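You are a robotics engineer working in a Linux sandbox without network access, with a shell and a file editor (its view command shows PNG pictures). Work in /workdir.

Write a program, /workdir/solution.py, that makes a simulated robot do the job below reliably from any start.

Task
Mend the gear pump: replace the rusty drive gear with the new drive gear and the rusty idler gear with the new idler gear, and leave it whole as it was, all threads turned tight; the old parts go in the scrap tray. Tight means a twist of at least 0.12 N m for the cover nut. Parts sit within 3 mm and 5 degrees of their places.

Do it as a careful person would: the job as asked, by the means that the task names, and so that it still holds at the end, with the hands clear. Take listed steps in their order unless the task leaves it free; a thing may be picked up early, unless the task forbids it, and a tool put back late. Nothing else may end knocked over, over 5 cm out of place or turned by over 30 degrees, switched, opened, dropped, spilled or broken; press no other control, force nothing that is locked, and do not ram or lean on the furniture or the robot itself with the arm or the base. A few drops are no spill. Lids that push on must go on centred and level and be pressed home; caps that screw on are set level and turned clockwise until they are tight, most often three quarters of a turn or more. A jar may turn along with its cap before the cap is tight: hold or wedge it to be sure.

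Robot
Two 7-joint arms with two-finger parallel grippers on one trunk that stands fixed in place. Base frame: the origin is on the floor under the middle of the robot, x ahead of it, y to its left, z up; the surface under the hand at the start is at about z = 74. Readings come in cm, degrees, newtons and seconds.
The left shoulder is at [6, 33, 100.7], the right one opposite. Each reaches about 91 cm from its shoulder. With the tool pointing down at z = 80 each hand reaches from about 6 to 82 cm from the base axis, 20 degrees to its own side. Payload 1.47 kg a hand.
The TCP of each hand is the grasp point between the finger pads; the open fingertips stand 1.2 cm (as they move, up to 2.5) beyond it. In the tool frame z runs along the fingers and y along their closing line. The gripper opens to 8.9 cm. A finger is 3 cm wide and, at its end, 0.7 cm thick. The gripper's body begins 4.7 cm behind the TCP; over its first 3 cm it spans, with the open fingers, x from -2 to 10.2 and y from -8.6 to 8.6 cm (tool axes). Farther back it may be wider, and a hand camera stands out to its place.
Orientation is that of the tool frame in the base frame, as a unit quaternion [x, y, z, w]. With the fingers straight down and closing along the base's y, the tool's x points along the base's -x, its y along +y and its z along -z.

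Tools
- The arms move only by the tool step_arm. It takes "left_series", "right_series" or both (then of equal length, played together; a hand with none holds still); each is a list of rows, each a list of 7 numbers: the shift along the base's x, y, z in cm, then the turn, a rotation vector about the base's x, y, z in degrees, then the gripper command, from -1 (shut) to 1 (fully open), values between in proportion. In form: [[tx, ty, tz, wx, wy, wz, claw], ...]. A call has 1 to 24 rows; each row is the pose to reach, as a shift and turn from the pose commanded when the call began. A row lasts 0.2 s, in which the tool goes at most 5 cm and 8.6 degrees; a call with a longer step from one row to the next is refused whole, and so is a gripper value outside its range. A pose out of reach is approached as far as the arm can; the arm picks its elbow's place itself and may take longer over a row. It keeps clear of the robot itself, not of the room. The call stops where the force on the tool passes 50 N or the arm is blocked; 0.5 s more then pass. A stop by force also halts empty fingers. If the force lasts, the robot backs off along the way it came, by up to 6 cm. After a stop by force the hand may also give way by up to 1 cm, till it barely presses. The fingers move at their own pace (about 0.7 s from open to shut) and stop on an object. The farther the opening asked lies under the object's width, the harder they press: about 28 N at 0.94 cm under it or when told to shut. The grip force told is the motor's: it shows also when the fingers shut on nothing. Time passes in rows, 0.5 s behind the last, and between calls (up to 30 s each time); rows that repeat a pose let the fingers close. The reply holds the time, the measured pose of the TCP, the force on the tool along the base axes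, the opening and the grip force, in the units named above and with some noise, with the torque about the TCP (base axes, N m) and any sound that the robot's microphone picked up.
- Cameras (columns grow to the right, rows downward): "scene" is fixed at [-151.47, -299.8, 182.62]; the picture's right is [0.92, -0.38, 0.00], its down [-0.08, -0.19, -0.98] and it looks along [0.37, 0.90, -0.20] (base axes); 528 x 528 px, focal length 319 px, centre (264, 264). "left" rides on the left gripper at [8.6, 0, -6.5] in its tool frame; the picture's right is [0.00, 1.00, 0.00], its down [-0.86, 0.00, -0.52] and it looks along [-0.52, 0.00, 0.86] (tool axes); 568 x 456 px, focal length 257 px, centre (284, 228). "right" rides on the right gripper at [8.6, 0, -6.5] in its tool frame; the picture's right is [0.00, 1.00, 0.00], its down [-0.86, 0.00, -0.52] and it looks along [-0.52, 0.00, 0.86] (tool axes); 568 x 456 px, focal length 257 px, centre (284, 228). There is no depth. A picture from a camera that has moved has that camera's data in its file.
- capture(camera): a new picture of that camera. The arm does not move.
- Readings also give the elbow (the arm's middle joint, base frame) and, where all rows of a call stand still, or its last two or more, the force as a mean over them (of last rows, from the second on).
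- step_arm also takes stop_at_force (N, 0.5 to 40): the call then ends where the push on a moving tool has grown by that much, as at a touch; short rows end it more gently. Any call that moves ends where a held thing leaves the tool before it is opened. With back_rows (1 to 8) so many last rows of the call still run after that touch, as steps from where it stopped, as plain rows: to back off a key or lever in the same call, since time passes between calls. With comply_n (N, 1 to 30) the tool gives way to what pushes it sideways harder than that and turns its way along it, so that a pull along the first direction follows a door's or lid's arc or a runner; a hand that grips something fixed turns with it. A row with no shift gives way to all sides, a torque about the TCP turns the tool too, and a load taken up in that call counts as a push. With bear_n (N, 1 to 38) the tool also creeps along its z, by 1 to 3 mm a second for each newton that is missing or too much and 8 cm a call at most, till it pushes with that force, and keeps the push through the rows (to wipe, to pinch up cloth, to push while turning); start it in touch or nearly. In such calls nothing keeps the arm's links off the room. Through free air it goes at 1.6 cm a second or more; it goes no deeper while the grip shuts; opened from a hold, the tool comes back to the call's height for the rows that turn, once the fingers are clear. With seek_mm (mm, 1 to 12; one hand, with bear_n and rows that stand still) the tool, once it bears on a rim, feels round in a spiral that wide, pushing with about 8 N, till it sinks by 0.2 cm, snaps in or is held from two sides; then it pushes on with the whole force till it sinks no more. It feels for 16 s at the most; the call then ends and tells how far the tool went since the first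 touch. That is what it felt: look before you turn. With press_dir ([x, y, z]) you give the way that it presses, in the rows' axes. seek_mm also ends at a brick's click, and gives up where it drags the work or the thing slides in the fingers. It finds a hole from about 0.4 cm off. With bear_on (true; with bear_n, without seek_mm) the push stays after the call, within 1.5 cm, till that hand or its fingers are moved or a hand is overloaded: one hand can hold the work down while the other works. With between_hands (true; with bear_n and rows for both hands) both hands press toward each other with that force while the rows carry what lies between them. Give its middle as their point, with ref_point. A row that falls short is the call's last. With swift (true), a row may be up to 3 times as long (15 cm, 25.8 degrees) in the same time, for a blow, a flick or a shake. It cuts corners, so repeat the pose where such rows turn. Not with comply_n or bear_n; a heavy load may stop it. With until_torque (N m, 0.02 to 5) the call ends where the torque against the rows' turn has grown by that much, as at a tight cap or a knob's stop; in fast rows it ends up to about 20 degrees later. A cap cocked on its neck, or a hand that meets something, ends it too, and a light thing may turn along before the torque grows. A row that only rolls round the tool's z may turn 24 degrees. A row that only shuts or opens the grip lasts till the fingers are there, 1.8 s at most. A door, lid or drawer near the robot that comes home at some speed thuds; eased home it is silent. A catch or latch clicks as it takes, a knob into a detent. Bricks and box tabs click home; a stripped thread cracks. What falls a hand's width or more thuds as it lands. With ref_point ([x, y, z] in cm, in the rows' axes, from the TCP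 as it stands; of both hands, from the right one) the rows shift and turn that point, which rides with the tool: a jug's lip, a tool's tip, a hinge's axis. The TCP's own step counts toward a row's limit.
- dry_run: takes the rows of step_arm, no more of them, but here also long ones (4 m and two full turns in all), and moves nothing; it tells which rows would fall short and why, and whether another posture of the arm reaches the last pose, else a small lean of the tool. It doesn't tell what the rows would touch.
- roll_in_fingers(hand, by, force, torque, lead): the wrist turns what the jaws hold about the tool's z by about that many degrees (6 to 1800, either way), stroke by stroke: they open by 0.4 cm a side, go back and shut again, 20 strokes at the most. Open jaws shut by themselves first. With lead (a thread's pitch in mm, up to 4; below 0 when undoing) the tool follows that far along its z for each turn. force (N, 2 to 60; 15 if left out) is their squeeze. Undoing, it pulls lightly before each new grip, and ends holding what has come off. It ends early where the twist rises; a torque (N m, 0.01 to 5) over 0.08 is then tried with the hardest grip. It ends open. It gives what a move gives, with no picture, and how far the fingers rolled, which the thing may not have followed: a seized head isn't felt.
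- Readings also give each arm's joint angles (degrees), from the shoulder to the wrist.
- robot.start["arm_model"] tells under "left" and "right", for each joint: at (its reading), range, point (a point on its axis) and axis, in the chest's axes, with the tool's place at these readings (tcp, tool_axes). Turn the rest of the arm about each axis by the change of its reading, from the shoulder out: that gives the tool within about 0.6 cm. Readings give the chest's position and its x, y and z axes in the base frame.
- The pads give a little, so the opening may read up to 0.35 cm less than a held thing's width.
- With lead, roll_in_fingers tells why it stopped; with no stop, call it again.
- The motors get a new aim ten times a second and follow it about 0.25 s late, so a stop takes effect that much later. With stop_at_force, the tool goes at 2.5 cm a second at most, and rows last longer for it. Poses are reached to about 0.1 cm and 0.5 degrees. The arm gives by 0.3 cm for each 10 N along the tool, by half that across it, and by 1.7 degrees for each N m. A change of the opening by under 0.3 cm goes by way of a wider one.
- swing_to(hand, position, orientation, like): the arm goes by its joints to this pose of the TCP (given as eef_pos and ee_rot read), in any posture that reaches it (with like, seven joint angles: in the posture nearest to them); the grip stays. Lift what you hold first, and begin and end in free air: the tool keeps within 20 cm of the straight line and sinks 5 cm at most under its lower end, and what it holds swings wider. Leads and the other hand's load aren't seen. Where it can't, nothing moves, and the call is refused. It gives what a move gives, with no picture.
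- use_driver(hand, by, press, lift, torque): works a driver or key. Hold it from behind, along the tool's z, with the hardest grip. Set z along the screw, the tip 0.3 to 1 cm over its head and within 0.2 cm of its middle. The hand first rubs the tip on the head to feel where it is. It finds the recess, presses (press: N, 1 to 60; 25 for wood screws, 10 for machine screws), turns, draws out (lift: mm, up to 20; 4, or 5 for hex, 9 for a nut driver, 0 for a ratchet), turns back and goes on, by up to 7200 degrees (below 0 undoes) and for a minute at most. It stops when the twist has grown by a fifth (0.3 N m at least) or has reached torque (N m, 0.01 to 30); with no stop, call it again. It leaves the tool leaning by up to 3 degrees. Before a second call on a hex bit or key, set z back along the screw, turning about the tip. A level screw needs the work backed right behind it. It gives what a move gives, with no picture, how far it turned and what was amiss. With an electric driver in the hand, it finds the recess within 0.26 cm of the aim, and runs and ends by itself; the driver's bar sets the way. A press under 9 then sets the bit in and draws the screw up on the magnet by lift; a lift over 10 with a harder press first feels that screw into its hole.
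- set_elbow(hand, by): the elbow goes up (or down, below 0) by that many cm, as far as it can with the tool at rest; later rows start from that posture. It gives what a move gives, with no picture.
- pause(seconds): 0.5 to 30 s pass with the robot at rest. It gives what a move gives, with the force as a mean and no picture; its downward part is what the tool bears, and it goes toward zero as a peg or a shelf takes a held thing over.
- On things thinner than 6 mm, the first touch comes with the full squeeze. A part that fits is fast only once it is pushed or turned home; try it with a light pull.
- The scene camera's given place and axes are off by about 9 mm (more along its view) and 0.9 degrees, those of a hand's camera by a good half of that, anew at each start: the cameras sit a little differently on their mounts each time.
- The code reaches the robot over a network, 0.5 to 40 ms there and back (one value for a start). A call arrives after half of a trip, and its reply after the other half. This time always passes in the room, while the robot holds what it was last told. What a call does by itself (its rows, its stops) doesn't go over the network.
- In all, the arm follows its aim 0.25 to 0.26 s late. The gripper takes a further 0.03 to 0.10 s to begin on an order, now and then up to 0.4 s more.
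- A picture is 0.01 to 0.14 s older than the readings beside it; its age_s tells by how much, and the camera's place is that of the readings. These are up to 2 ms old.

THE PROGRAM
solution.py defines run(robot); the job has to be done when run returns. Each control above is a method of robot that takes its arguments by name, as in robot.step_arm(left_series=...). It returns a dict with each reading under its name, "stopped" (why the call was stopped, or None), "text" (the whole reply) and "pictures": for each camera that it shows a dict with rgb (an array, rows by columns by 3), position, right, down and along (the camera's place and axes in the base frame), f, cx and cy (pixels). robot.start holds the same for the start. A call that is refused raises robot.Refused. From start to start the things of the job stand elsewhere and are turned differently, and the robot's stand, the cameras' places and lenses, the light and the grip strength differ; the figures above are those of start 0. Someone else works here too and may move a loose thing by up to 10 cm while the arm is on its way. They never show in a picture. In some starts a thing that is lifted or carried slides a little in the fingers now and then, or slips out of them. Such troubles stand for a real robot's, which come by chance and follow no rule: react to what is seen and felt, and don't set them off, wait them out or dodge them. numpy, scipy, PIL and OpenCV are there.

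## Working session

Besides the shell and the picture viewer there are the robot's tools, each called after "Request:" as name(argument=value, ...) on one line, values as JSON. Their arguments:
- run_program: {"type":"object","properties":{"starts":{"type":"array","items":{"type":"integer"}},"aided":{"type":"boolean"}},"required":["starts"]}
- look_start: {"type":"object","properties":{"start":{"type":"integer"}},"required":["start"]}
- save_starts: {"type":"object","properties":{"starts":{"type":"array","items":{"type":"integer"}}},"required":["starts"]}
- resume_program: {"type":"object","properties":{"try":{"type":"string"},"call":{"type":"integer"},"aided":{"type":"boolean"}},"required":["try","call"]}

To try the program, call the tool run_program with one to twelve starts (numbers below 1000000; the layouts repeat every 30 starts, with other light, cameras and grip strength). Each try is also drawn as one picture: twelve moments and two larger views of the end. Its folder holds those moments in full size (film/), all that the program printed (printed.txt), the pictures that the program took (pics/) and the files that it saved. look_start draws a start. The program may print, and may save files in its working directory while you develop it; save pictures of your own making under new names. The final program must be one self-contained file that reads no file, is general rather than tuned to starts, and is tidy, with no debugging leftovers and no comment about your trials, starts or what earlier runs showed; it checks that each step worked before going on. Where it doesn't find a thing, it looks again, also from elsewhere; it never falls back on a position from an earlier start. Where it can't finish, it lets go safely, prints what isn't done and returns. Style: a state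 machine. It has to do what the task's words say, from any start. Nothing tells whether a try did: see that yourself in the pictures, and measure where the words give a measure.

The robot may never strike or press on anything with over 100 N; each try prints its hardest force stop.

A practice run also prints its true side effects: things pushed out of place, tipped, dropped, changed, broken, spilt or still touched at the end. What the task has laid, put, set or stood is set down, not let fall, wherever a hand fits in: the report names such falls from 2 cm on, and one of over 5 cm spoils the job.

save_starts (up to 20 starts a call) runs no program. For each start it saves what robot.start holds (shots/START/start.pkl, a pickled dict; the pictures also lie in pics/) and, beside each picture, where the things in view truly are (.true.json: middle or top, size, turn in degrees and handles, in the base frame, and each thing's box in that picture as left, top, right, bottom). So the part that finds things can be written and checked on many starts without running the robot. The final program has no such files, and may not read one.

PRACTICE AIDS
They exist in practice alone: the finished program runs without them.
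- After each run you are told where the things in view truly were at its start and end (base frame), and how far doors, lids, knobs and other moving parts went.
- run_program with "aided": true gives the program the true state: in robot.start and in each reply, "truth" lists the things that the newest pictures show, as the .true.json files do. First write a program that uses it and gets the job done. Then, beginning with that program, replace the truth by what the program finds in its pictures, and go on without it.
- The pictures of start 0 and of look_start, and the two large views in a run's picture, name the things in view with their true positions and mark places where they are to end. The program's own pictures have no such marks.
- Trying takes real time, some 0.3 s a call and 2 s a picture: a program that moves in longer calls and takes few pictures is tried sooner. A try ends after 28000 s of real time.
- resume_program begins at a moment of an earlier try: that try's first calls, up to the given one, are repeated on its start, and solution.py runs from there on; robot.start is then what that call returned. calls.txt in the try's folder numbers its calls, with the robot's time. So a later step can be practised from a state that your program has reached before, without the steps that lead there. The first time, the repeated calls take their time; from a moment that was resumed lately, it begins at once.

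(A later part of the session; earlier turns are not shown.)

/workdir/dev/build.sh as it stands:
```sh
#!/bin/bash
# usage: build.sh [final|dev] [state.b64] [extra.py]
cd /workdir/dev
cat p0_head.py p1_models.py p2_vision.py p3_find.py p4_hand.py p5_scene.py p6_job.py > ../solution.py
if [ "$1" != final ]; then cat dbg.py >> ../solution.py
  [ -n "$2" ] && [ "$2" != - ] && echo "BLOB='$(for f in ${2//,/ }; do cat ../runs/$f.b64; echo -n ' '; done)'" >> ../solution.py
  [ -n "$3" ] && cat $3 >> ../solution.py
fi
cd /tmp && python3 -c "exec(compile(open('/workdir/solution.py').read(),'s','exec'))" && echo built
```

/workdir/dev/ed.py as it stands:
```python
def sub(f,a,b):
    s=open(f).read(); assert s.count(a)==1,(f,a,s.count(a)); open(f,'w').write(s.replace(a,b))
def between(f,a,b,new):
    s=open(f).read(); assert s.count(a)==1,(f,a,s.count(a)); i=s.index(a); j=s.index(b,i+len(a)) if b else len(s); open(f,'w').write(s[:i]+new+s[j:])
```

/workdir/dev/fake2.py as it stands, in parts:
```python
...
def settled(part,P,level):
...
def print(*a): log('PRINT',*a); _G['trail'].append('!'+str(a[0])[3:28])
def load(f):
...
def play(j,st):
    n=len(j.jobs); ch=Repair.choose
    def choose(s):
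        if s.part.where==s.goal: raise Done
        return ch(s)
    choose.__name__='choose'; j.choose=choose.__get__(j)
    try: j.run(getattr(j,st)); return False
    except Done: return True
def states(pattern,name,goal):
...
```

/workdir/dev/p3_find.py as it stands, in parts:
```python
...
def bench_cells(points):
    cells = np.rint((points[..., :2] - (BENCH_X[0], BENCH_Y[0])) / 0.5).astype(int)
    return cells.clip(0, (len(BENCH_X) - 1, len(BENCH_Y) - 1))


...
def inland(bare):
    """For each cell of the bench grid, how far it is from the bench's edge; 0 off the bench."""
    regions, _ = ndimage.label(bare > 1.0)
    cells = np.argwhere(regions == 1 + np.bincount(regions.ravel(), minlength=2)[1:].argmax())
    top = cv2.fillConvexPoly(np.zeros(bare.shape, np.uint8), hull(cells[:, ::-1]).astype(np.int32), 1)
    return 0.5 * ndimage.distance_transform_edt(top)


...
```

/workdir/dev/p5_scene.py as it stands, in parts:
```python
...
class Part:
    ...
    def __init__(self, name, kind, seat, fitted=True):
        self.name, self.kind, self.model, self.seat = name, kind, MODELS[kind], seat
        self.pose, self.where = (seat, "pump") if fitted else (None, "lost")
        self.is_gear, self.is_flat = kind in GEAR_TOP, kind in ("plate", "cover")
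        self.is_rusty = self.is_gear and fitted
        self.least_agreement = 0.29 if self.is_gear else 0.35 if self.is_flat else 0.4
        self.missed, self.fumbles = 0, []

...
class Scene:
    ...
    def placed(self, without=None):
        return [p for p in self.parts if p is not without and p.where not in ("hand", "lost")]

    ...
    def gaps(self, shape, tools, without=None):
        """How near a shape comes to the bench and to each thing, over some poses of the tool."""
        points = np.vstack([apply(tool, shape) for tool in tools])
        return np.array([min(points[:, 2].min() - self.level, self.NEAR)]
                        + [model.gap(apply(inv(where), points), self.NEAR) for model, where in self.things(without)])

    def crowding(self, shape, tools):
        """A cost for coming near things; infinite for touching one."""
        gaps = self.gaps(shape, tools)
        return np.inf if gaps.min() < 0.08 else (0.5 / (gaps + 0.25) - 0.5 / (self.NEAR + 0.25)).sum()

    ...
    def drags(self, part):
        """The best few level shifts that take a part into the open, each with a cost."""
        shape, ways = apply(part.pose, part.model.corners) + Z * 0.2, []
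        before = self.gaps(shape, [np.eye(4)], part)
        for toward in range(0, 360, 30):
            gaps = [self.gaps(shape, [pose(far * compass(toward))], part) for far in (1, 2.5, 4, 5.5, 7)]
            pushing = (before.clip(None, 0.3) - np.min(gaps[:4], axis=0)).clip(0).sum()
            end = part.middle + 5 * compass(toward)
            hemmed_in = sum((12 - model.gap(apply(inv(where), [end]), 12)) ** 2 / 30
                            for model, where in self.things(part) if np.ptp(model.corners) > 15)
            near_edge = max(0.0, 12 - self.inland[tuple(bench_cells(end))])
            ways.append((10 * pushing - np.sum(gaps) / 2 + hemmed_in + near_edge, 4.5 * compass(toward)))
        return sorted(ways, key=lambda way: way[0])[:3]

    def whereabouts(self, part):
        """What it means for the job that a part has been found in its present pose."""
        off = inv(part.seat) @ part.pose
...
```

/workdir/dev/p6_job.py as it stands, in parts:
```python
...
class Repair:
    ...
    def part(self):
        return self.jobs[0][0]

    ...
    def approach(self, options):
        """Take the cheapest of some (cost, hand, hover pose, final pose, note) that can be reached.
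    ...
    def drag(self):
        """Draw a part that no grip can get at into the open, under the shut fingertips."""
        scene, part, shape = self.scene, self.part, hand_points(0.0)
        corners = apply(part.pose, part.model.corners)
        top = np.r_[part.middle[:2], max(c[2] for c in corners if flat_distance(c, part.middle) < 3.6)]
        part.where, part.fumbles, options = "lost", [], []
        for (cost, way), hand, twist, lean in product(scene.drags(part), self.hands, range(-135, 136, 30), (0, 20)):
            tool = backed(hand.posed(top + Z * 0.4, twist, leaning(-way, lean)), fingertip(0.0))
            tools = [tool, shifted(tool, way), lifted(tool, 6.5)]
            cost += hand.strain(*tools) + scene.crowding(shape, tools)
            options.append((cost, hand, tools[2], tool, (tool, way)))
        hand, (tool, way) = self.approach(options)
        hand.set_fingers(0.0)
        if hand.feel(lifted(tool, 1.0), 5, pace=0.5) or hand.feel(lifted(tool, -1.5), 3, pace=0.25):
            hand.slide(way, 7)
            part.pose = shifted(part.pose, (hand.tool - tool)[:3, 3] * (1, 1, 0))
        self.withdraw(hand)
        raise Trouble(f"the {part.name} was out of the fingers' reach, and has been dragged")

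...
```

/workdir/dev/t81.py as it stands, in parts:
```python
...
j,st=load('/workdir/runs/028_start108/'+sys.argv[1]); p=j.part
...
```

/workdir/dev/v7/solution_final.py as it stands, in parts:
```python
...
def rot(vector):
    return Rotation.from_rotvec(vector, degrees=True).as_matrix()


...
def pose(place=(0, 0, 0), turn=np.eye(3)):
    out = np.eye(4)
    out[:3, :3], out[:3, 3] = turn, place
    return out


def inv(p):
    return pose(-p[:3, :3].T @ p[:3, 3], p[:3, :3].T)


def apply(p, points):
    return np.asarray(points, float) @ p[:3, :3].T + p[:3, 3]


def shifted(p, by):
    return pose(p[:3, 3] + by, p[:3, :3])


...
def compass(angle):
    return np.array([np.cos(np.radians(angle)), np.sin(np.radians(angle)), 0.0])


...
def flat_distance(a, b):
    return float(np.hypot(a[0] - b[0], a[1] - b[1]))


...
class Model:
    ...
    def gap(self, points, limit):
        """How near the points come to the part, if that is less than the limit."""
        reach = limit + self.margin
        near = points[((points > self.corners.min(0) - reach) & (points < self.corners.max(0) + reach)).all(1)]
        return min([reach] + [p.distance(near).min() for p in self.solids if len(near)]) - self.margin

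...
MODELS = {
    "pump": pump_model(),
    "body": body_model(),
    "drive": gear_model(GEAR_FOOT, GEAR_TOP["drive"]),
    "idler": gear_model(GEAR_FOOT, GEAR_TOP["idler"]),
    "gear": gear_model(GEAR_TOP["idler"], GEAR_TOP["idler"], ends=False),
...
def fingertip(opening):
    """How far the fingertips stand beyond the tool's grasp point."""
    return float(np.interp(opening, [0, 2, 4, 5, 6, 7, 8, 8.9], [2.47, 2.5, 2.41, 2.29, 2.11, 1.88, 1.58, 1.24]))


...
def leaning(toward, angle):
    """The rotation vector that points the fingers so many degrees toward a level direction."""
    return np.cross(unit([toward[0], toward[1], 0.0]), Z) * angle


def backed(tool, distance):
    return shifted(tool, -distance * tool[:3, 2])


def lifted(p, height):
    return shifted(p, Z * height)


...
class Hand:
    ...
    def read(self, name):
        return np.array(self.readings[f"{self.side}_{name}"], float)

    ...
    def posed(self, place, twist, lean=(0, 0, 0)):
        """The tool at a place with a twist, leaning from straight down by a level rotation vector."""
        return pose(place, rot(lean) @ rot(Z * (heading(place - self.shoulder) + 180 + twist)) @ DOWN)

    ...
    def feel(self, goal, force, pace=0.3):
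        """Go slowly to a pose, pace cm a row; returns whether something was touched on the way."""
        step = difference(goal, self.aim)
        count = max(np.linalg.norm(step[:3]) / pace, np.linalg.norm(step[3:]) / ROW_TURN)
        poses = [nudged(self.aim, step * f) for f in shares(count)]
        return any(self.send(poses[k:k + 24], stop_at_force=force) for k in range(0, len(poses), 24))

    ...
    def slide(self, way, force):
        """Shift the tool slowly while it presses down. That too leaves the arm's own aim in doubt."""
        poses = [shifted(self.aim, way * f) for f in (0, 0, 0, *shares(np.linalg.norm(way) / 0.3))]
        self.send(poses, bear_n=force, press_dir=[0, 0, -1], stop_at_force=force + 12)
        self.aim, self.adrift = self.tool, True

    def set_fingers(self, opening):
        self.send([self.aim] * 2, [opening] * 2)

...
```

```bash
cd /workdir/dev; cat t81.py; cat > t84.py <<'E'
exec(open('/workdir/dev/fake2.py').read())
which,N,seed=sys.argv[1],int(sys.argv[2]),int(sys.argv[3]); rng=np.random.default_rng(seed)
cases={'nut':('cover nut','pump'),'plate':('wear plate','pump'),'cover':('pump cover','pump'),'drive':('new drive gear','pump'),'idler':('new idler gear','pump'),'rdrive':('rusty drive gear','tray'),'ridler':('rusty idler gear','tray')}
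tot=ok=0
for w in which.split(','):
  S=states('pick_up',*cases[w]); keys=sorted(S)
  for n in range(N):
    lay=keys[rng.integers(len(keys))]; j,st=load(S[lay]); sc=j.scene; p=j.part
    for _ in range(500):
        d=rng.uniform(5,24)*compass(rng.uniform(0,360)); spot=sc.pump[:3,3]+d; yaw=rng.uniform(0,360)
        tilt=rng.choice([0,90,90]) if p.kind=='nut' else 0 if p.is_flat else rng.choice([65,90])
        P=settled(p,pose(spot,rot(Z*yaw)@rot(Y*tilt)),sc.level)
        pts=np.vstack([p.model.corners]+[q.points for q in p.model.prisms])
        if sc.gaps(pts,[P],p)[1:].min()>0.0 and sc.inland[tuple(bench_cells(spot))]>4 and not any(MODELS['tray'].gap(apply(inv(sc.fixtures['tray']),[spot+Z*.2]),1)<0 for _ in [0]): break
    p.pose=P; p.where='lost'; j.setbacks=1; t=time.time()
    g=sc.gaps(pts,[P],p)[1:]; names=['pump',*sc.fixtures,*[q.name for q in sc.placed(p)]]
    r=play(j,'hunt'); tot+=1; ok+=r
    _bi.print('ok  ' if r else 'FAIL',w,lay,d[:2].round(1),'y%.0f t%d'%(yaw,tilt),'near',names[g.argmin()],'%.1f'%g.min(),'sb',j.setbacks,'%.0fs'%(time.time()-t),*[x for x in _G['trail'][1:]][:24],flush=True)
_bi.print(ok,tot)
E
./build.sh dev; export OMP_NUM_THREADS=1 OPENBLAS_NUM_THREADS=1; (timeout 560 python3 t84.py nut 120 1 > /tmp/mc1.txt 2>&1 &  timeout 560 python3 t84.py plate,cover 60 2 > /tmp/mc2.txt 2>&1; wait); wc -l /tmp/mc?.txt; grep -c ^ok /tmp/mc?.txt; grep -v "sb [12] " /tmp/mc1.txt | cut -c1-330;  grep -v "sb [12] " /tmp/mc2.txt | cut -c1-330
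```

```text
exec(open('/workdir/dev/fake2.py').read())
j,st=load('/workdir/runs/028_start108/'+sys.argv[1]); p=j.part
_bi.print(p.name,j.goal,{k:v[:3,3] for k,v in j.scene.fixtures.items()},[(q.name,q.where,q.pose[:2,3]) for q in j.scene.parts])
for x,y in ((51,20.5),(53.3,32.3)):
  for yaw in range(0,360,45):
    j,st=load('/workdir/runs/028_start108/'+sys.argv[1]); p=j.part
    p.pose=pose((x,y,75),rot(Z*yaw)@rot(Y*90)); p.where='lost'; t=time.time()
    ok=play(j,'hunt'); _bi.print(x,y,yaw,ok,' '.join(_G['trail']),round(time.time()-t))
built
  121 /tmp/mc1.txt
  121 /tmp/mc2.txt
  242 total
/tmp/mc1.txt:119
/tmp/mc2.txt:118
ok   nut 14 [14.2 18.1] y342 t90 near leaflet 2.0 sb 3 1s take1.85l hunt[0, 17] take1.85l hunt[1, 17] take1.7l
ok   nut 6 [15.2  2.7] y271 t90 near leaflet 1.6 sb 3 1s !drag: the cover nut was o hunt[13, -2] take1.85l hunt[-1, 18] take1.7l
ok   nut 15 [21.7  5.5] y190 t90 near leaflet 0.2 sb 4 1s !drag: the cover nut was o hunt[17, 5] take1.85l hunt[-3, 18] take1.85l hunt[-3, 17] take1.7l
FAIL nut 23 [7.5 4.2] y308 t90 near leaflet 0.3 sb 15 4s !drag: no hand has a clear hunt[8, 4] !drag: no hand has a clear hunt[8, 4] !drag: no hand has a clear hunt[8, 4] !drag: no hand has a clear hunt[8, 4] !drag: no hand has a clear hunt[8, 4] !drag: no hand has a clear hunt[8, 4] !drag: no hand has a clear hunt[8, 4] !drag: 
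ok   nut 16 [-10.7 -15.5] y155 t90 near tray 0.5 sb 3 1s !drag: the cover nut was o hunt[-11, -11] take1.85l hunt[0, 18] take1.7l
ok   nut 24 [ 8.7 -0.2] y88 t90 near leaflet 2.0 sb 3 1s !drag: the cover nut was o hunt[13, -2] take1.85l hunt[4, 18] take1.7l
ok   nut 15 [ 3.4 13. ] y326 t90 near leaflet 2.0 sb 3 1s take1.85l hunt[0, 17] take1.85l hunt[0, 18] take1.7l
ok   nut 17 [ 7.7 -2.4] y56 t90 near pump 1.8 sb 4 1s !drag: the cover nut was o hunt[10, 2] !drag: the cover nut was o hunt[13, 6] take1.85l hunt[-2, 18] take1.7l
ok   nut 5 [-2.4  9.7] y35 t90 near pump 0.4 sb 3 1s !drag: the cover nut was o hunt[-2, 15] take1.85l hunt[1, 18] take1.7l
ok   nut 12 [ 8.1 -8.1] y151 t90 near pump 1.3 sb 3 1s take1.85r hunt[-13, -1] take1.85l hunt[3, 18] take1.7l
ok   nut 6 [ -3.5 -23.6] y312 t90 near tray 0.1 sb 3 1s !drag: the cover nut was o hunt[-1, -28] take1.85l hunt[-1, 18] take1.7l
ok   nut 25 [13.9 -7. ] y1 t90 near leaflet 2.0 sb 3 1s take1.85l hunt[1, 17] take1.85l hunt[-2, 20] take1.7l
ok   nut 2 [-2.2 -9.8] y347 t90 near pump 0.3 sb 3 1s !drag: the cover nut was o hunt[-2, -14] take1.85l hunt[-1, 17] take1.7l
ok   nut 1 [ -3.1 -18.2] y290 t90 near tray 0.9 sb 3 1s !drag: the cover nut was o hunt[-1, -23] take1.85l hunt[0, 18] take1.7l
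ok   nut 15 [20.7 -8.9] y212 t90 near leaflet 2.0 sb 3 1s take1.85r hunt[-14, -1] take1.85l hunt[-3, 17] take1.7l
ok   nut 19 [ 15.6 -12.8] y352 t90 near leaflet 2.0 sb 3 1s take1.85r hunt[-14, -1] take1.85l hunt[-3, 18] take1.7l
ok   nut 6 [ -2.  -10.3] y48 t90 near pump 0.0 sb 4 1s !drag: the cover nut was o hunt[-5, -12] take1.85l hunt[4, 18] take1.85l hunt[7, 17] take1.7l
ok   nut 13 [10.  -8.6] y301 t90 near rack 1.7 sb 3 1s take1.85l hunt[0, 17] take1.85l hunt[0, 18] take1.7l
119 120
ok   plate 1 [14.2 -8.3] y331 t0 near rack 0.4 sb 3 1s !drag: the wear plate was  hunt[14, -4] !drag: the wear plate was  hunt[12, 0] take5.6l
ok   plate 25 [-8.5 -2.6] y342 t0 near pump 0.1 sb 11 3s !drag: the wear plate was  hunt[-8, -7] !drag: the wear plate was  hunt[-6, -3] !drag: the wear plate was  hunt[-8, -7] !drag: the wear plate was  hunt[-8, -3] !drag: the wear plate was  hunt[-8, -7] !drag: the wear plate was  hunt[-8, -3] !drag: the wear plate was  hunt[-
ok   plate 29 [ -0.5 -20.7] y159 t0 near tray 0.7 sb 5 1s !drag: the wear plate was  hunt[0, -25] !drag: the wear plate was  hunt[0, -30] !drag: the wear plate was  hunt[0, -34] !drag: the wear plate was  hunt[0, -39] take5.6r
ok   plate 24 [ -3.4 -12.6] y263 t0 near rack 0.6 sb 3 1s !drag: the wear plate was  hunt[-8, -13] !drag: the wear plate was  hunt[-12, -10] take5.6l
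ok   cover 1 [19.2 -8.7] y193 t0 near leaflet 0.5 sb 3 0s !drag: the pump cover was  hunt[15, -6] !drag: the pump cover was  hunt[13, -3] take5.6l
FAIL cover 17 [14.  -8.5] y57 t0 near leaflet 2.0 sb 15 2s !drag: no hand has a clear hunt[14, -8] !drag: no hand has a clear hunt[14, -8] !drag: no hand has a clear hunt[14, -8] !drag: no hand has a clear hunt[14, -8] !drag: no hand has a clear hunt[14, -8] !drag: no hand has a clear hunt[14, -8] !drag: no hand has a clear hunt
ok   cover 1 [ 16.6 -12.4] y183 t0 near leaflet 2.0 sb 3 0s !drag: the pump cover was  hunt[14, -8] !drag: the pump cover was  hunt[12, -5] take5.6l
FAIL cover 10 [5.7 2.4] y195 t0 near pump 0.0 sb 15 5s !drag: the pump cover was  hunt[6, -2] !drag: the pump cover was  hunt[6, 2] !drag: the pump cover was  hunt[6, -2] !drag: the pump cover was  hunt[6, 2] !drag: the pump cover was  hunt[6, -2] !drag: the pump cover was  hunt[8, -6] !drag: the pump cover was  hunt[8, -1] !dra
118 120
```

```bash
cd /workdir/dev; cat > t85.py <<'E'
exec(open('/workdir/dev/fake2.py').read())
for name,lay,d,yaw in (('wear plate',25,(-8.5,-2.6),342),('pump cover',10,(5.7,2.4),195),('wear plate',29,(-.5,-20.7),159),('pump cover',17,(14,-8.5),57)):
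    S=states('pick_up',name,'pump'); j,st=load(S[lay]); sc=j.scene; p=j.part
    p.pose=settled(p,pose(sc.pump[:3,3]+(*d,0),rot(Z*yaw)),sc.level); p.where='lost'
    _bi.print(name,lay,[(round(c,1),w[:2].round(1).tolist()) for c,w in sc.drags(p)],sc.gaps(p.model.corners,[p.pose],p).round(1),[(q.name,(q.pose-sc.pump)[:2,3].round().tolist()) for q in sc.placed(p) if q.where!='pump'])
    r=play(j,'hunt'); _bi.print(r,[x for x in _G['trail'] if x[0]!='!'])
E
python3 t85.py
```

```text
wear plate 25 [(np.float64(-46.1), [-0.0, -4.5]), (np.float64(-41.3), [2.3, -3.9]), (np.float64(-41.1), [2.3, 3.9])] [0.  0.1 2.  2.  2.  2.  2.  0.3 2.  2.  2.  2. ] [('cover nut', [1.0, 18.0]), ('cover nut', [10.0, 23.0]), ('pump cover', [-14.0, -0.0]), ('rusty drive gear', [-9.0, -25.0]), ('rusty idler gear', [-12.0, -30.0])]
True ['hunt[-8, -3]', 'hunt[-8, -7]', 'hunt[-8, -3]', 'hunt[-8, -7]', 'hunt[-8, -3]', 'hunt[-8, -7]', 'hunt[-11, -11]', 'take5.6l']
pump cover 10 [(np.float64(-41.1), [-0.0, -4.5]), (np.float64(-40.2), [0.0, 4.5]), (np.float64(-39.8), [2.3, -3.9])] [0.  0.  1.2 2.  2.  2.  2.  2.  2.  2.  2.  2. ] [('cover nut', [5.0, 18.0]), ('cover nut', [-2.0, 25.0]), ('rusty drive gear', [-11.0, -28.0]), ('rusty idler gear', [-10.0, -23.0])]
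True ['hunt[6, 2]', 'hunt[6, 7]', 'hunt[3, 11]', 'take5.6l']
wear plate 29 [(np.float64(-46.3), [-0.0, -4.5]), (np.float64(-40.3), [0.0, 4.5]), (np.float64(-39.8), [-2.3, -3.9])] [0.  2.  2.  0.7 1.2 2.  2.  2.  2.  2.  2.  2. ] [('cover nut', [0.0, 17.0]), ('cover nut', [11.0, 16.0]), ('pump cover', [-15.0, -1.0]), ('rusty drive gear', [-11.0, -29.0]), ('rusty idler gear', [-11.0, -22.0])]
True ['hunt[0, -21]', 'hunt[0, -25]', 'hunt[0, -21]', 'hunt[0, -25]', 'hunt[0, -21]', 'hunt[0, -25]', 'hunt[0, -30]', 'hunt[0, -34]', 'hunt[0, -39]', 'take5.6r']
pump cover 17 [(np.float64(-54.3), [0.0, 4.5]), (np.float64(-53.7), [2.3, -3.9]), (np.float64(-51.7), [3.9, -2.3])] [0. 2. 2. 2. 2. 2. 2. 2. 2. 2. 2. 2.] [('cover nut', [-5.0, 19.0]), ('cover nut', [-0.0, 29.0]), ('rusty drive gear', [-11.0, -29.0]), ('rusty idler gear', [-11.0, -22.0])]
False ['hunt[14, -8]', 'hunt[14, -8]', 'hunt[14, -8]', 'hunt[14, -8]', 'hunt[14, -8]', 'hunt[14, -8]', 'hunt[14, -8]', 'hunt[14, -8]', 'hunt[14, -8]', 'hunt[14, -8]', 'hunt[14, -8]', 'hunt[14, -8]', 'hunt[14, -8]', 'hunt[14, -8]', 'hunt[14, -8]']
```

```bash
cd /workdir/dev; python3 - <<'E'
exec(open('ed.py').read())
sub('p5_scene.py',"""            near_edge = max(0.0, 12 - self.inland[tuple(bench_cells(end))])
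            ways.append((10 * pushing - np.sum(gaps) / 2 + hemmed_in + near_edge, 4.5 * compass(toward)))
        return sorted(ways, key=lambda way: way[0])[:3]
""","""            near_edge = max(0.0, 12 - self.inland[tuple(bench_cells(end))])
            back_again = 2 * max(0.0, -compass(toward) @ part.dragged)
            cost = 10 * pushing - np.sum(gaps) / 2 + hemmed_in + near_edge + back_again
            ways.append((cost, 4.5 * compass(toward)))
        return sorted(ways, key=lambda way: way[0])[:6]
""")
sub('p5_scene.py',"self.missed, self.fumbles = 0, []","self.missed, self.fumbles, self.dragged = 0, [], np.zeros(3)")
between('p6_job.py',"        for (cost, way), hand, twist, lean in product(scene.drags","        hand.set_fingers(0.0)\n        if hand.feel(lifted(tool, 1.0)","""        for (cost, way), hand, twist in product(scene.drags(part), self.hands, range(-135, 136, 30)):
            cost += max(0.0, flat_distance(top + way, hand.shoulder) - 64)
            for lean in (np.zeros(3), leaning(-way, 20), leaning(top - hand.shoulder, 30)):
                tool = backed(hand.posed(top + Z * 0.4, twist, lean), fingertip(0.0))
                tools = [tool, shifted(tool, way), lifted(tool, 6.5)]
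                strain = hand.strain(*tools)
                if np.isfinite(strain):
                    options.append((cost + strain + scene.crowding(shape, tools), hand, tools[2], tool, (tool, way)))
        hand, (tool, part.dragged) = self.approach(options)
""")
sub('p6_job.py',"hand.slide(way, 7)","hand.slide(part.dragged, 7)")
E
./build.sh dev; python3 t85.py; export OMP_NUM_THREADS=1 OPENBLAS_NUM_THREADS=1; (timeout 500 python3 t84.py drive,idler 50 3 > /tmp/mc1.txt 2>&1 &  timeout 500 python3 t84.py rdrive,ridler 40 4 > /tmp/mc2.txt 2>&1; wait); wc -l /tmp/mc?.txt; grep -c ^ok /tmp/mc?.txt; grep -v "sb [12] " /tmp/mc1.txt | cut -c1-330;  grep -v "sb [12] " /tmp/mc2.txt | cut -c1-330
```

```text
built
wear plate 25 [(np.float64(-46.1), [-0.0, -4.5]), (np.float64(-41.3), [2.3, -3.9]), (np.float64(-41.1), [2.3, 3.9]), (np.float64(-39.1), [-4.5, 0.0]), (np.float64(-39.1), [-3.9, -2.3]), (np.float64(-38.9), [-3.9, 2.2])] [0.  0.1 2.  2.  2.  2.  2.  0.3 2.  2.  2.  2. ] [('cover nut', [1.0, 18.0]), ('cover nut', [10.0, 23.0]), ('pump cover', [-14.0, -0.0]), ('rusty drive gear', [-9.0, -25.0]), ('rusty idler gear', [-12.0, -30.0])]
True ['hunt[-8, -3]', 'hunt[-8, -7]', 'hunt[-11, -11]', 'take5.6l']
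pump cover 10 [(np.float64(-41.1), [-0.0, -4.5]), (np.float64(-40.2), [0.0, 4.5]), (np.float64(-39.8), [2.3, -3.9]), (np.float64(-35.9), [-2.2, 3.9]), (np.float64(-33.8), [-4.5, 0.0]), (np.float64(-29.0), [-3.9, 2.2])] [0.  0.  1.2 2.  2.  2.  2.  2.  2.  2.  2.  2. ] [('cover nut', [5.0, 18.0]), ('cover nut', [-2.0, 25.0]), ('rusty drive gear', [-11.0, -28.0]), ('rusty idler gear', [-10.0, -23.0])]
True ['hunt[6, 2]', 'hunt[6, 7]', 'hunt[3, 11]', 'take5.6l']
wear plate 29 [(np.float64(-46.3), [-0.0, -4.5]), (np.float64(-40.3), [0.0, 4.5]), (np.float64(-39.8), [-2.3, -3.9]), (np.float64(-37.5), [-2.2, 3.9]), (np.float64(-35.6), [-3.9, -2.3]), (np.float64(-35.0), [-4.5, 0.0])] [0.  2.  2.  0.7 1.2 2.  2.  2.  2.  2.  2.  2. ] [('cover nut', [0.0, 17.0]), ('cover nut', [11.0, 16.0]), ('pump cover', [-15.0, -1.0]), ('rusty drive gear', [-11.0, -29.0]), ('rusty idler gear', [-11.0, -22.0])]
True ['hunt[0, -21]', 'hunt[0, -25]', 'hunt[0, -30]', 'hunt[0, -34]', 'hunt[0, -39]', 'take5.6r']
pump cover 17 [(np.float64(-54.3), [0.0, 4.5]), (np.float64(-53.7), [2.3, -3.9]), (np.float64(-51.7), [3.9, -2.3]), (np.float64(-50.2), [-0.0, -4.5]), (np.float64(-48.9), [-2.2, 3.9]), (np.float64(-44.4), [2.3, 3.9])] [0. 2. 2. 2. 2. 2. 2. 2. 2. 2. 2. 2.] [('cover nut', [-5.0, 19.0]), ('cover nut', [-0.0, 29.0]), ('rusty drive gear', [-11.0, -29.0]), ('rusty idler gear', [-11.0, -22.0])]
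True ['hunt[14, -8]', 'hunt[16, -12]', 'hunt[19, -16]', 'hunt[19, -21]', 'hunt[19, -25]', 'hunt[19, -30]', 'hunt[19, -34]', 'hunt[19, -39]', 'hunt[19, -43]', 'hunt[15, -46]', 'take5.6r']
  101 /tmp/mc1.txt
   81 /tmp/mc2.txt
  182 total
/tmp/mc1.txt:100
/tmp/mc2.txt:80
ok   drive 13 [ 6.8 -2.5] y16 t90 near pump 0.3 sb 3 2s !drag: the new drive gear  hunt[9, -6] take4.0l hunt[10, 33] take1.4l
100 100
80 80
```

```bash
cd /workdir/dev; sed -i 's/cost += max(0.0, flat_distance(top + way, hand.shoulder) - 64)/cost += 2 * max(0.0, flat_distance(top + way, hand.shoulder) - 64)/' p6_job.py; mkdir -p v8; cp p?_*.py v8/; echo "SLIP={'nut':0.35,'plate':0.4,'cover':0.4,'drive':0.2,'idler':0.2}; SEED=5; LIMIT=5000" > xs.py; ./build.sh dev - xs.py
```

```text
built
```

Request:
run_program(starts=[116,117,118,119,120,121,122,123], aided=true)

```text
start 116: the program ran to its end; ended at 1039 s after 587 calls; force stops 0; side effects: none; picture: runs/032_start116/film.png
truly, at the start (base frame, cm): new drive gear middle [71.5, 10.3, 78.7], turned -144.0 degrees; new idler gear middle [57.6, -13.3, 77.4], turned -122.0 degrees; wear plate middle [56.0, 8.5, 80.9], turned -90.0 degrees; pump cover middle [56.0, 8.5, 82.4], turned -90.0 degrees; cover nut middle [56.0, 14.3, 83.7], turned -90.0 degrees; cover nut middle [56.0, 2.7, 83.7], turned -90.0 degrees; rusty drive gear middle [56.0, 10.3, 80.3], turned -90.0 degrees; scrap top [45.0, -17.5, 74.4], turned -90.0 degrees; scrap tray middle [45.0, -17.5, 75.7], turned -90.0 degrees
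truly, at the end (base frame, cm): new drive gear middle [56.0, 10.3, 80.3], turned -147.0 degrees; wear plate middle [56.0, 8.5, 80.9], turned -90.0 degrees; pump cover middle [56.0, 8.5, 82.4], turned -90.0 degrees; cover nut middle [56.0, 14.3, 83.7], turned 12.0 degrees; cover nut middle [56.0, 2.7, 83.7], turned -150.0 degrees; rusty drive gear middle [45.5, -15.0, 76.5], turned 32.0 degrees; rusty idler gear middle [44.5, -21.7, 76.5], turned -85.0 degrees; scrap top [44.9, -17.7, 74.4], turned -90.0 degrees; scrap tray middle [44.9, -17.7, 75.7], turned -90.0 degrees
t264.5 In set_aside: the cover nut slipped out of the fingers
t445.0 In mount: the new idler gear slipped out of the fingers
t512.7 In drag: the new idler gear was out of the fingers' reach, and has been dragged
t644.9 In mount: the pump cover slipped out of the fingers
t859.4 In mount: the cover nut slipped out of the fingers
t1038.8 The pump is mended.

start 117: the program ran to its end; ended at 844 s after 526 calls; force stops 0; side effects: none; picture: runs/032_start117/film.png
truly, at the start (base frame, cm): new drive gear middle [74.8, -1.1, 78.7], turned 127.0 degrees; new idler gear middle [73.8, 16.8, 77.4], turned 47.0 degrees; wear plate middle [61.0, 8.5, 80.9], turned -90.0 degrees; pump cover middle [61.0, 8.5, 82.4], turned -90.0 degrees; cover nut middle [61.0, 14.3, 83.7], turned -90.0 degrees; cover nut middle [61.0, 2.7, 83.7], turned -90.0 degrees; rusty drive gear middle [61.0, 10.3, 80.3], turned -90.0 degrees; scrap top [50.0, -17.5, 74.4], turned -90.0 degrees; scrap tray middle [50.0, -17.5, 75.7], turned -90.0 degrees
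truly, at the end (base frame, cm): new drive gear middle [61.0, 10.3, 80.3], turned 149.0 degrees; wear plate middle [61.0, 8.5, 80.9], turned -90.0 degrees; pump cover middle [61.0, 8.5, 82.4], turned -90.0 degrees; cover nut middle [61.0, 14.3, 83.7], turned -45.0 degrees; cover nut middle [61.0, 2.7, 83.7], turned -76.0 degrees; rusty drive gear middle [49.6, -19.6, 76.5], turned 31.0 degrees; rusty idler gear middle [50.9, -15.2, 76.4], turned 30.0 degrees; scrap top [49.7, -18.4, 74.4], turned -91.0 degrees; scrap tray middle [49.7, -18.4, 75.7], turned -91.0 degrees
t166.9 In set_aside: the cover nut slipped out of the fingers
t295.3 In set_aside: the cover nut slipped out of the fingers
t324.7 In set_aside: the cover nut slipped out of the fingers
t480.3 In scrap: the rusty idler gear slipped out of the fingers
t641.6 In mount: the cover nut slipped out of the fingers
t844.1 The pump is mended.

start 118: the program ran to its end; ended at 2933 s after 1877 calls; force stops 0; side effects: gp idler is still touched; picture: runs/032_start118/film.png
truly, at the start (base frame, cm): new drive gear middle [45.1, -30.7, 76.5], turned -99.0 degrees; new idler gear middle [31.2, -5.9, 77.4], turned -63.0 degrees; wear plate middle [46.0, -1.5, 80.9], turned -90.0 degrees; pump cover middle [46.0, -1.5, 82.4], turned -90.0 degrees; cover nut middle [46.0, 4.3, 83.7], turned -90.0 degrees; cover nut middle [46.0, -7.3, 83.7], turned -90.0 degrees; rusty drive gear middle [46.0, 0.3, 80.3], turned -90.0 degrees; scrap top [34.6, -27.4, 74.4], turned -91.0 degrees; scrap tray middle [34.6, -27.4, 75.7], turned -91.0 degrees; leaflet middle [66.9, -10.5, 87.3], turned -84.0 degrees
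truly, at the end (base frame, cm): wear plate middle [60.6, 27.4, 74.4], turned -30.0 degrees; pump cover middle [53.1, 20.0, 75.0], turned 150.0 degrees; rusty drive gear middle [31.9, -29.9, 76.4], turned -177.0 degrees; rusty idler gear middle [34.5, -22.9, 76.5], turned -121.0 degrees; scrap top [34.6, -27.4, 74.4], turned -91.0 degrees; scrap tray middle [34.6, -27.4, 75.7], turned -91.0 degrees; leaflet middle [66.9, -10.5, 87.3], turned -84.0 degrees
t266.0 In set_aside: the cover nut slipped out of the fingers
t454.3 In pick_up: the cover nut is not where it was
t675.0 In mount: the new idler gear slipped out of the fingers
t898.1 In hunt: the new idler gear is not to be seen
t1181.8 In hunt: the new idler gear is not to be seen
t1449.1 In pick_up: the new idler gear is not where it was
t1635.3 In hunt: the new idler gear is not to be seen
t1843.7 In pick_up: the new idler gear is not where it was
t2058.0 In hunt: the new idler gear is not to be seen
t2270.8 In pick_up: the new idler gear is not where it was
t2465.1 In hunt: the new idler gear is not to be seen
t2500.8 In pick_up: the new idler gear is not where it was
t2522.9 In pick_up: the new idler gear is not where it was
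t2725.6 In pick_up: the new idler gear is not where it was
t2755.6 In pick_up: the new idler gear is not where it was
t2933.1 In hunt: the new idler gear is not to be seen

start 119: the program ran to its end; ended at 875 s after 512 calls; force stops 0; side effects: none; picture: runs/032_start119/film.png
truly, at the start (base frame, cm): new drive gear middle [51.9, -6.7, 78.7], turned -3.0 degrees; new idler gear middle [64.9, 6.3, 77.4], turned -45.0 degrees; wear plate middle [51.0, 8.5, 80.9], turned -90.0 degrees; pump cover middle [51.0, 8.5, 82.4], turned -90.0 degrees; cover nut middle [51.0, 14.3, 83.7], turned -90.0 degrees; cover nut middle [51.0, 2.7, 83.7], turned -90.0 degrees; rusty drive gear middle [51.0, 10.3, 80.3], turned -90.0 degrees; scrap top [40.0, -17.5, 74.4], turned -90.0 degrees; scrap tray middle [40.0, -17.5, 75.7], turned -90.0 degrees
truly, at the end (base frame, cm): new drive gear middle [51.0, 10.3, 80.3], turned 5.0 degrees; wear plate middle [51.0, 8.5, 80.9], turned -90.0 degrees; pump cover middle [51.0, 8.5, 82.4], turned -90.0 degrees; cover nut middle [51.0, 14.3, 83.7], turned 12.0 degrees; cover nut middle [51.0, 2.7, 83.7], turned 45.0 degrees; rusty drive gear middle [39.6, -19.2, 76.5], turned -142.0 degrees; rusty idler gear middle [41.8, -14.0, 76.4], turned -129.0 degrees; scrap top [40.0, -17.5, 74.4], turned -90.0 degrees; scrap tray middle [40.0, -17.5, 75.7], turned -90.0 degrees
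t314.4 In set_aside: the wear plate slipped out of the fingers
t497.7 In mount: the wear plate slipped out of the fingers
t524.0 In mount: the wear plate slipped out of the fingers
t547.5 In pick_up: the fingers shut to 0.0 cm on the wear plate, not to 5.6
t641.4 In mount: the cover nut slipped out of the fingers
t665.8 In mount: the cover nut slipped out of the fingers
t874.8 The pump is mended.

start 120: the program ran to its end; ended at 2232 s after 1334 calls; force stops 0; side effects: none; picture: runs/032_start120/film.png
truly, at the start (base frame, cm): new drive gear middle [67.2, -10.0, 78.7], turned 68.0 degrees; new idler gear middle [64.3, 8.7, 77.4], turned -139.0 degrees; wear plate middle [51.0, 3.5, 80.9], turned -90.0 degrees; pump cover middle [51.0, 3.5, 82.4], turned -90.0 degrees; cover nut middle [51.0, 9.3, 83.7], turned -90.0 degrees; cover nut middle [51.0, -2.3, 83.7], turned -90.0 degrees; rusty drive gear middle [51.0, 5.3, 80.3], turned -90.0 degrees; scrap top [40.0, -22.5, 74.4], turned -90.0 degrees; scrap tray middle [40.0, -22.5, 75.7], turned -90.0 degrees
truly, at the end (base frame, cm): new drive gear middle [51.0, 5.3, 80.3], turned 89.0 degrees; new idler gear middle [88.9, 42.6, 76.1], turned -153.0 degrees; wear plate middle [62.0, 30.6, 74.4], turned -60.0 degrees; pump cover middle [48.4, 29.1, 75.0], turned -149.0 degrees; cover nut middle [51.4, 21.6, 74.7], turned 30.0 degrees; cover nut middle [59.0, 19.9, 74.7], turned 60.0 degrees; rusty drive gear middle [35.8, -25.0, 76.4], turned -164.0 degrees; rusty idler gear middle [41.0, -18.2, 76.4], turned 33.0 degrees; scrap top [40.0, -22.5, 74.4], turned -90.0 degrees; scrap tray middle [40.0, -22.5, 75.7], turned -90.0 degrees
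t286.1 In set_aside: the pump cover slipped out of the fingers
t323.1 In drag: the pump cover was out of the fingers' reach, and has been dragged
t414.6 In pick_up: the wear plate slipped out of the fingers
t500.6 In scrap: the rusty idler gear slipped out of the fingers
t618.6 In set_aside: the new idler gear slipped out of the fingers
t763.4 In hunt: the new idler gear is not to be seen
t920.0 In hunt: the new idler gear is not to be seen
t1078.0 In pick_up: the new idler gear is not where it was
t1098.8 In pick_up: the new idler gear is not where it was
t1273.9 In hunt: the new idler gear is not to be seen
t1460.3 In pick_up: the new idler gear is not where it was
t1483.4 In pick_up: the new idler gear is not where it was
t1660.1 In pick_up: the fingers shut to 0.0 cm on the new idler gear, not to 1.4
t1689.9 In pick_up: the new idler gear is not where it was
t1856.0 In pick_up: the new idler gear is not where it was
t1887.6 In pick_up: the new idler gear is not where it was
t1907.9 In pick_up: the new idler gear is not where it was
t2066.6 In pick_up: the fingers shut to 0.0 cm on the new idler gear, not to 1.4
t2220.9 In hunt: the new idler gear is not to be seen
t2231.6 Not done: new idler gear to the pump; wear plate to the pump; pump cover to the pump; cover nut to the pump; cover nut to the pump.

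start 121: the program ran to its end; ended at 938 s after 597 calls; force stops 0; side effects: none; picture: runs/032_start121/film.png
truly, at the start (base frame, cm): new drive gear middle [75.1, 26.7, 78.7], turned -117.0 degrees; new idler gear middle [59.2, 1.0, 76.5], turned -1.0 degrees; wear plate middle [61.0, 18.5, 80.9], turned -90.0 degrees; pump cover middle [61.0, 18.5, 82.4], turned -90.0 degrees; cover nut middle [61.0, 24.3, 83.7], turned -90.0 degrees; cover nut middle [61.0, 12.7, 83.7], turned -90.0 degrees; rusty drive gear middle [61.0, 20.3, 80.3], turned -90.0 degrees; scrap top [49.7, -7.5, 74.4], turned -88.0 degrees; scrap tray middle [49.7, -7.5, 75.7], turned -88.0 degrees
truly, at the end (base frame, cm): new drive gear middle [61.0, 20.3, 80.3], turned -147.0 degrees; wear plate middle [61.0, 18.5, 80.9], turned -90.0 degrees; pump cover middle [61.0, 18.5, 82.4], turned -90.0 degrees; cover nut middle [61.0, 24.3, 83.7], turned 13.0 degrees; cover nut middle [61.0, 12.7, 83.7], turned -1.0 degrees; rusty drive gear middle [48.5, -7.3, 76.4], turned 131.0 degrees; rusty idler gear middle [49.2, -2.4, 76.5], turned -93.0 degrees; scrap top [49.6, -7.6, 74.4], turned -88.0 degrees; turning holder middle [54.3, -78.2, 78.3], turned -90.0 degrees
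t317.5 In set_aside: the wear plate slipped out of the fingers
t355.6 In set_aside: the wear plate slipped out of the fingers
t408.0 In scrap: the rusty idler gear slipped out of the fingers
t503.0 In set_aside: the new idler gear slipped out of the fingers
t570.9 In set_aside: the left hand fell 18.7 cm and 2 degrees short (None)
t573.8 In set_aside: the left hand fell 37.7 cm and 121 degrees short (None)
t646.1 In pick_up: the fingers shut to 0.0 cm on the wear plate, not to 5.6
t937.7 The pump is mended.

start 122: the program ran to its end; ended at 871 s after 499 calls; force stops 0; side effects: none; picture: runs/032_start122/film.png
truly, at the start (base frame, cm): new drive gear middle [61.3, -18.1, 78.7], turned -24.0 degrees; new idler gear middle [44.0, -12.0, 76.4], turned 63.0 degrees; wear plate middle [46.0, 8.5, 80.9], turned -90.0 degrees; pump cover middle [46.0, 8.5, 82.4], turned -90.0 degrees; cover nut middle [46.0, 14.3, 83.7], turned -90.0 degrees; cover nut middle [46.0, 2.7, 83.7], turned -90.0 degrees; rusty drive gear middle [46.0, 10.3, 80.3], turned -90.0 degrees; scrap top [34.5, -17.5, 74.4], turned -88.0 degrees; scrap tray middle [34.5, -17.5, 75.7], turned -88.0 degrees
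truly, at the end (base frame, cm): new drive gear middle [46.0, 10.3, 80.3], turned -11.0 degrees; wear plate middle [46.0, 8.5, 80.9], turned -90.0 degrees; pump cover middle [46.0, 8.5, 82.4], turned -90.0 degrees; cover nut middle [46.0, 14.3, 83.7], turned 43.0 degrees; cover nut middle [46.0, 2.7, 83.7], turned 44.0 degrees; rusty drive gear middle [36.0, -18.6, 76.3], turned 24.0 degrees; rusty idler gear middle [35.3, -13.5, 76.4], turned 5.0 degrees; scrap top [34.5, -17.5, 74.4], turned -88.0 degrees; scrap tray middle [34.5, -17.5, 75.7], turned -88.0 degrees
t417.6 In set_aside: the new idler gear slipped out of the fingers
t512.4 In mount: the pump cover slipped out of the fingers
t538.0 In mount: the pump cover slipped out of the fingers
t639.9 In mount: the pump cover does not go home
t669.6 In mount: the cover nut slipped out of the fingers
t871.5 The pump is mended.

start 123: the program ran to its end; ended at 1071 s after 478 calls; force stops 0; side effects: none; picture: runs/032_start123/film.png
truly, at the start (base frame, cm): new drive gear middle [60.1, 7.6, 78.7], turned 64.0 degrees; new idler gear middle [39.7, 11.7, 77.4], turned 115.0 degrees; wear plate middle [51.0, 8.5, 80.9], turned -90.0 degrees; pump cover middle [51.0, 8.5, 82.4], turned -90.0 degrees; cover nut middle [51.0, 14.3, 83.7], turned -90.0 degrees; cover nut middle [51.0, 2.7, 83.7], turned -90.0 degrees; rusty drive gear middle [51.0, 10.3, 80.3], turned -90.0 degrees; scrap top [40.0, -17.5, 74.4], turned -90.0 degrees; scrap tray middle [40.0, -17.5, 75.7], turned -90.0 degrees; leaflet middle [80.2, 7.2, 87.3], turned -96.0 degrees
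truly, at the end (base frame, cm): new drive gear middle [60.1, 7.6, 78.7], turned 64.0 degrees; new idler gear middle [39.7, 11.7, 77.4], turned 115.0 degrees; wear plate middle [51.0, 8.5, 80.9], turned -90.0 degrees; pump cover middle [51.0, 8.5, 82.4], turned -90.0 degrees; cover nut middle [51.0, 14.3, 84.6], turned 98.0 degrees; cover nut middle [51.0, 2.7, 83.7], turned -90.0 degrees; rusty drive gear middle [51.0, 10.3, 80.3], turned -90.0 degrees; scrap top [40.0, -17.5, 74.4], turned -90.0 degrees; scrap tray middle [40.0, -17.5, 75.7], turned -90.0 degrees
t162.6 In set_aside: the cover nut slipped out of the fingers
t262.4 In unscrew: the nut does not turn
t267.9 In unscrew: the cover nut is not where it was
t368.9 In unscrew: the fingers missed the nut
t450.7 In unscrew: the nut does not turn
t511.6 In unscrew: the nut does not turn
t604.4 In unscrew: the nut does not turn
t608.7 In unscrew: the cover nut is not where it was
t692.5 In unscrew: the nut does not turn
t698.6 In unscrew: the cover nut is not where it was
t771.8 In unscrew: the nut does not turn
t851.2 In unscrew: the fingers missed the nut
t954.6 In unscrew: the nut does not turn
t960.7 In unscrew: the cover nut is not where it was
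t1064.7 In unscrew: the fingers missed the nut
t1071.1 Not done: cover nut to the bench; cover nut to the bench; pump cover to the bench; wear plate to the bench; rusty drive gear to the tray; rusty idler gear to the tray; new drive gear to the pump; new idler gear to the pump; wear plate to the pump; pump cover to the pump; cover nut to the pump; cover nut to the pump.
```

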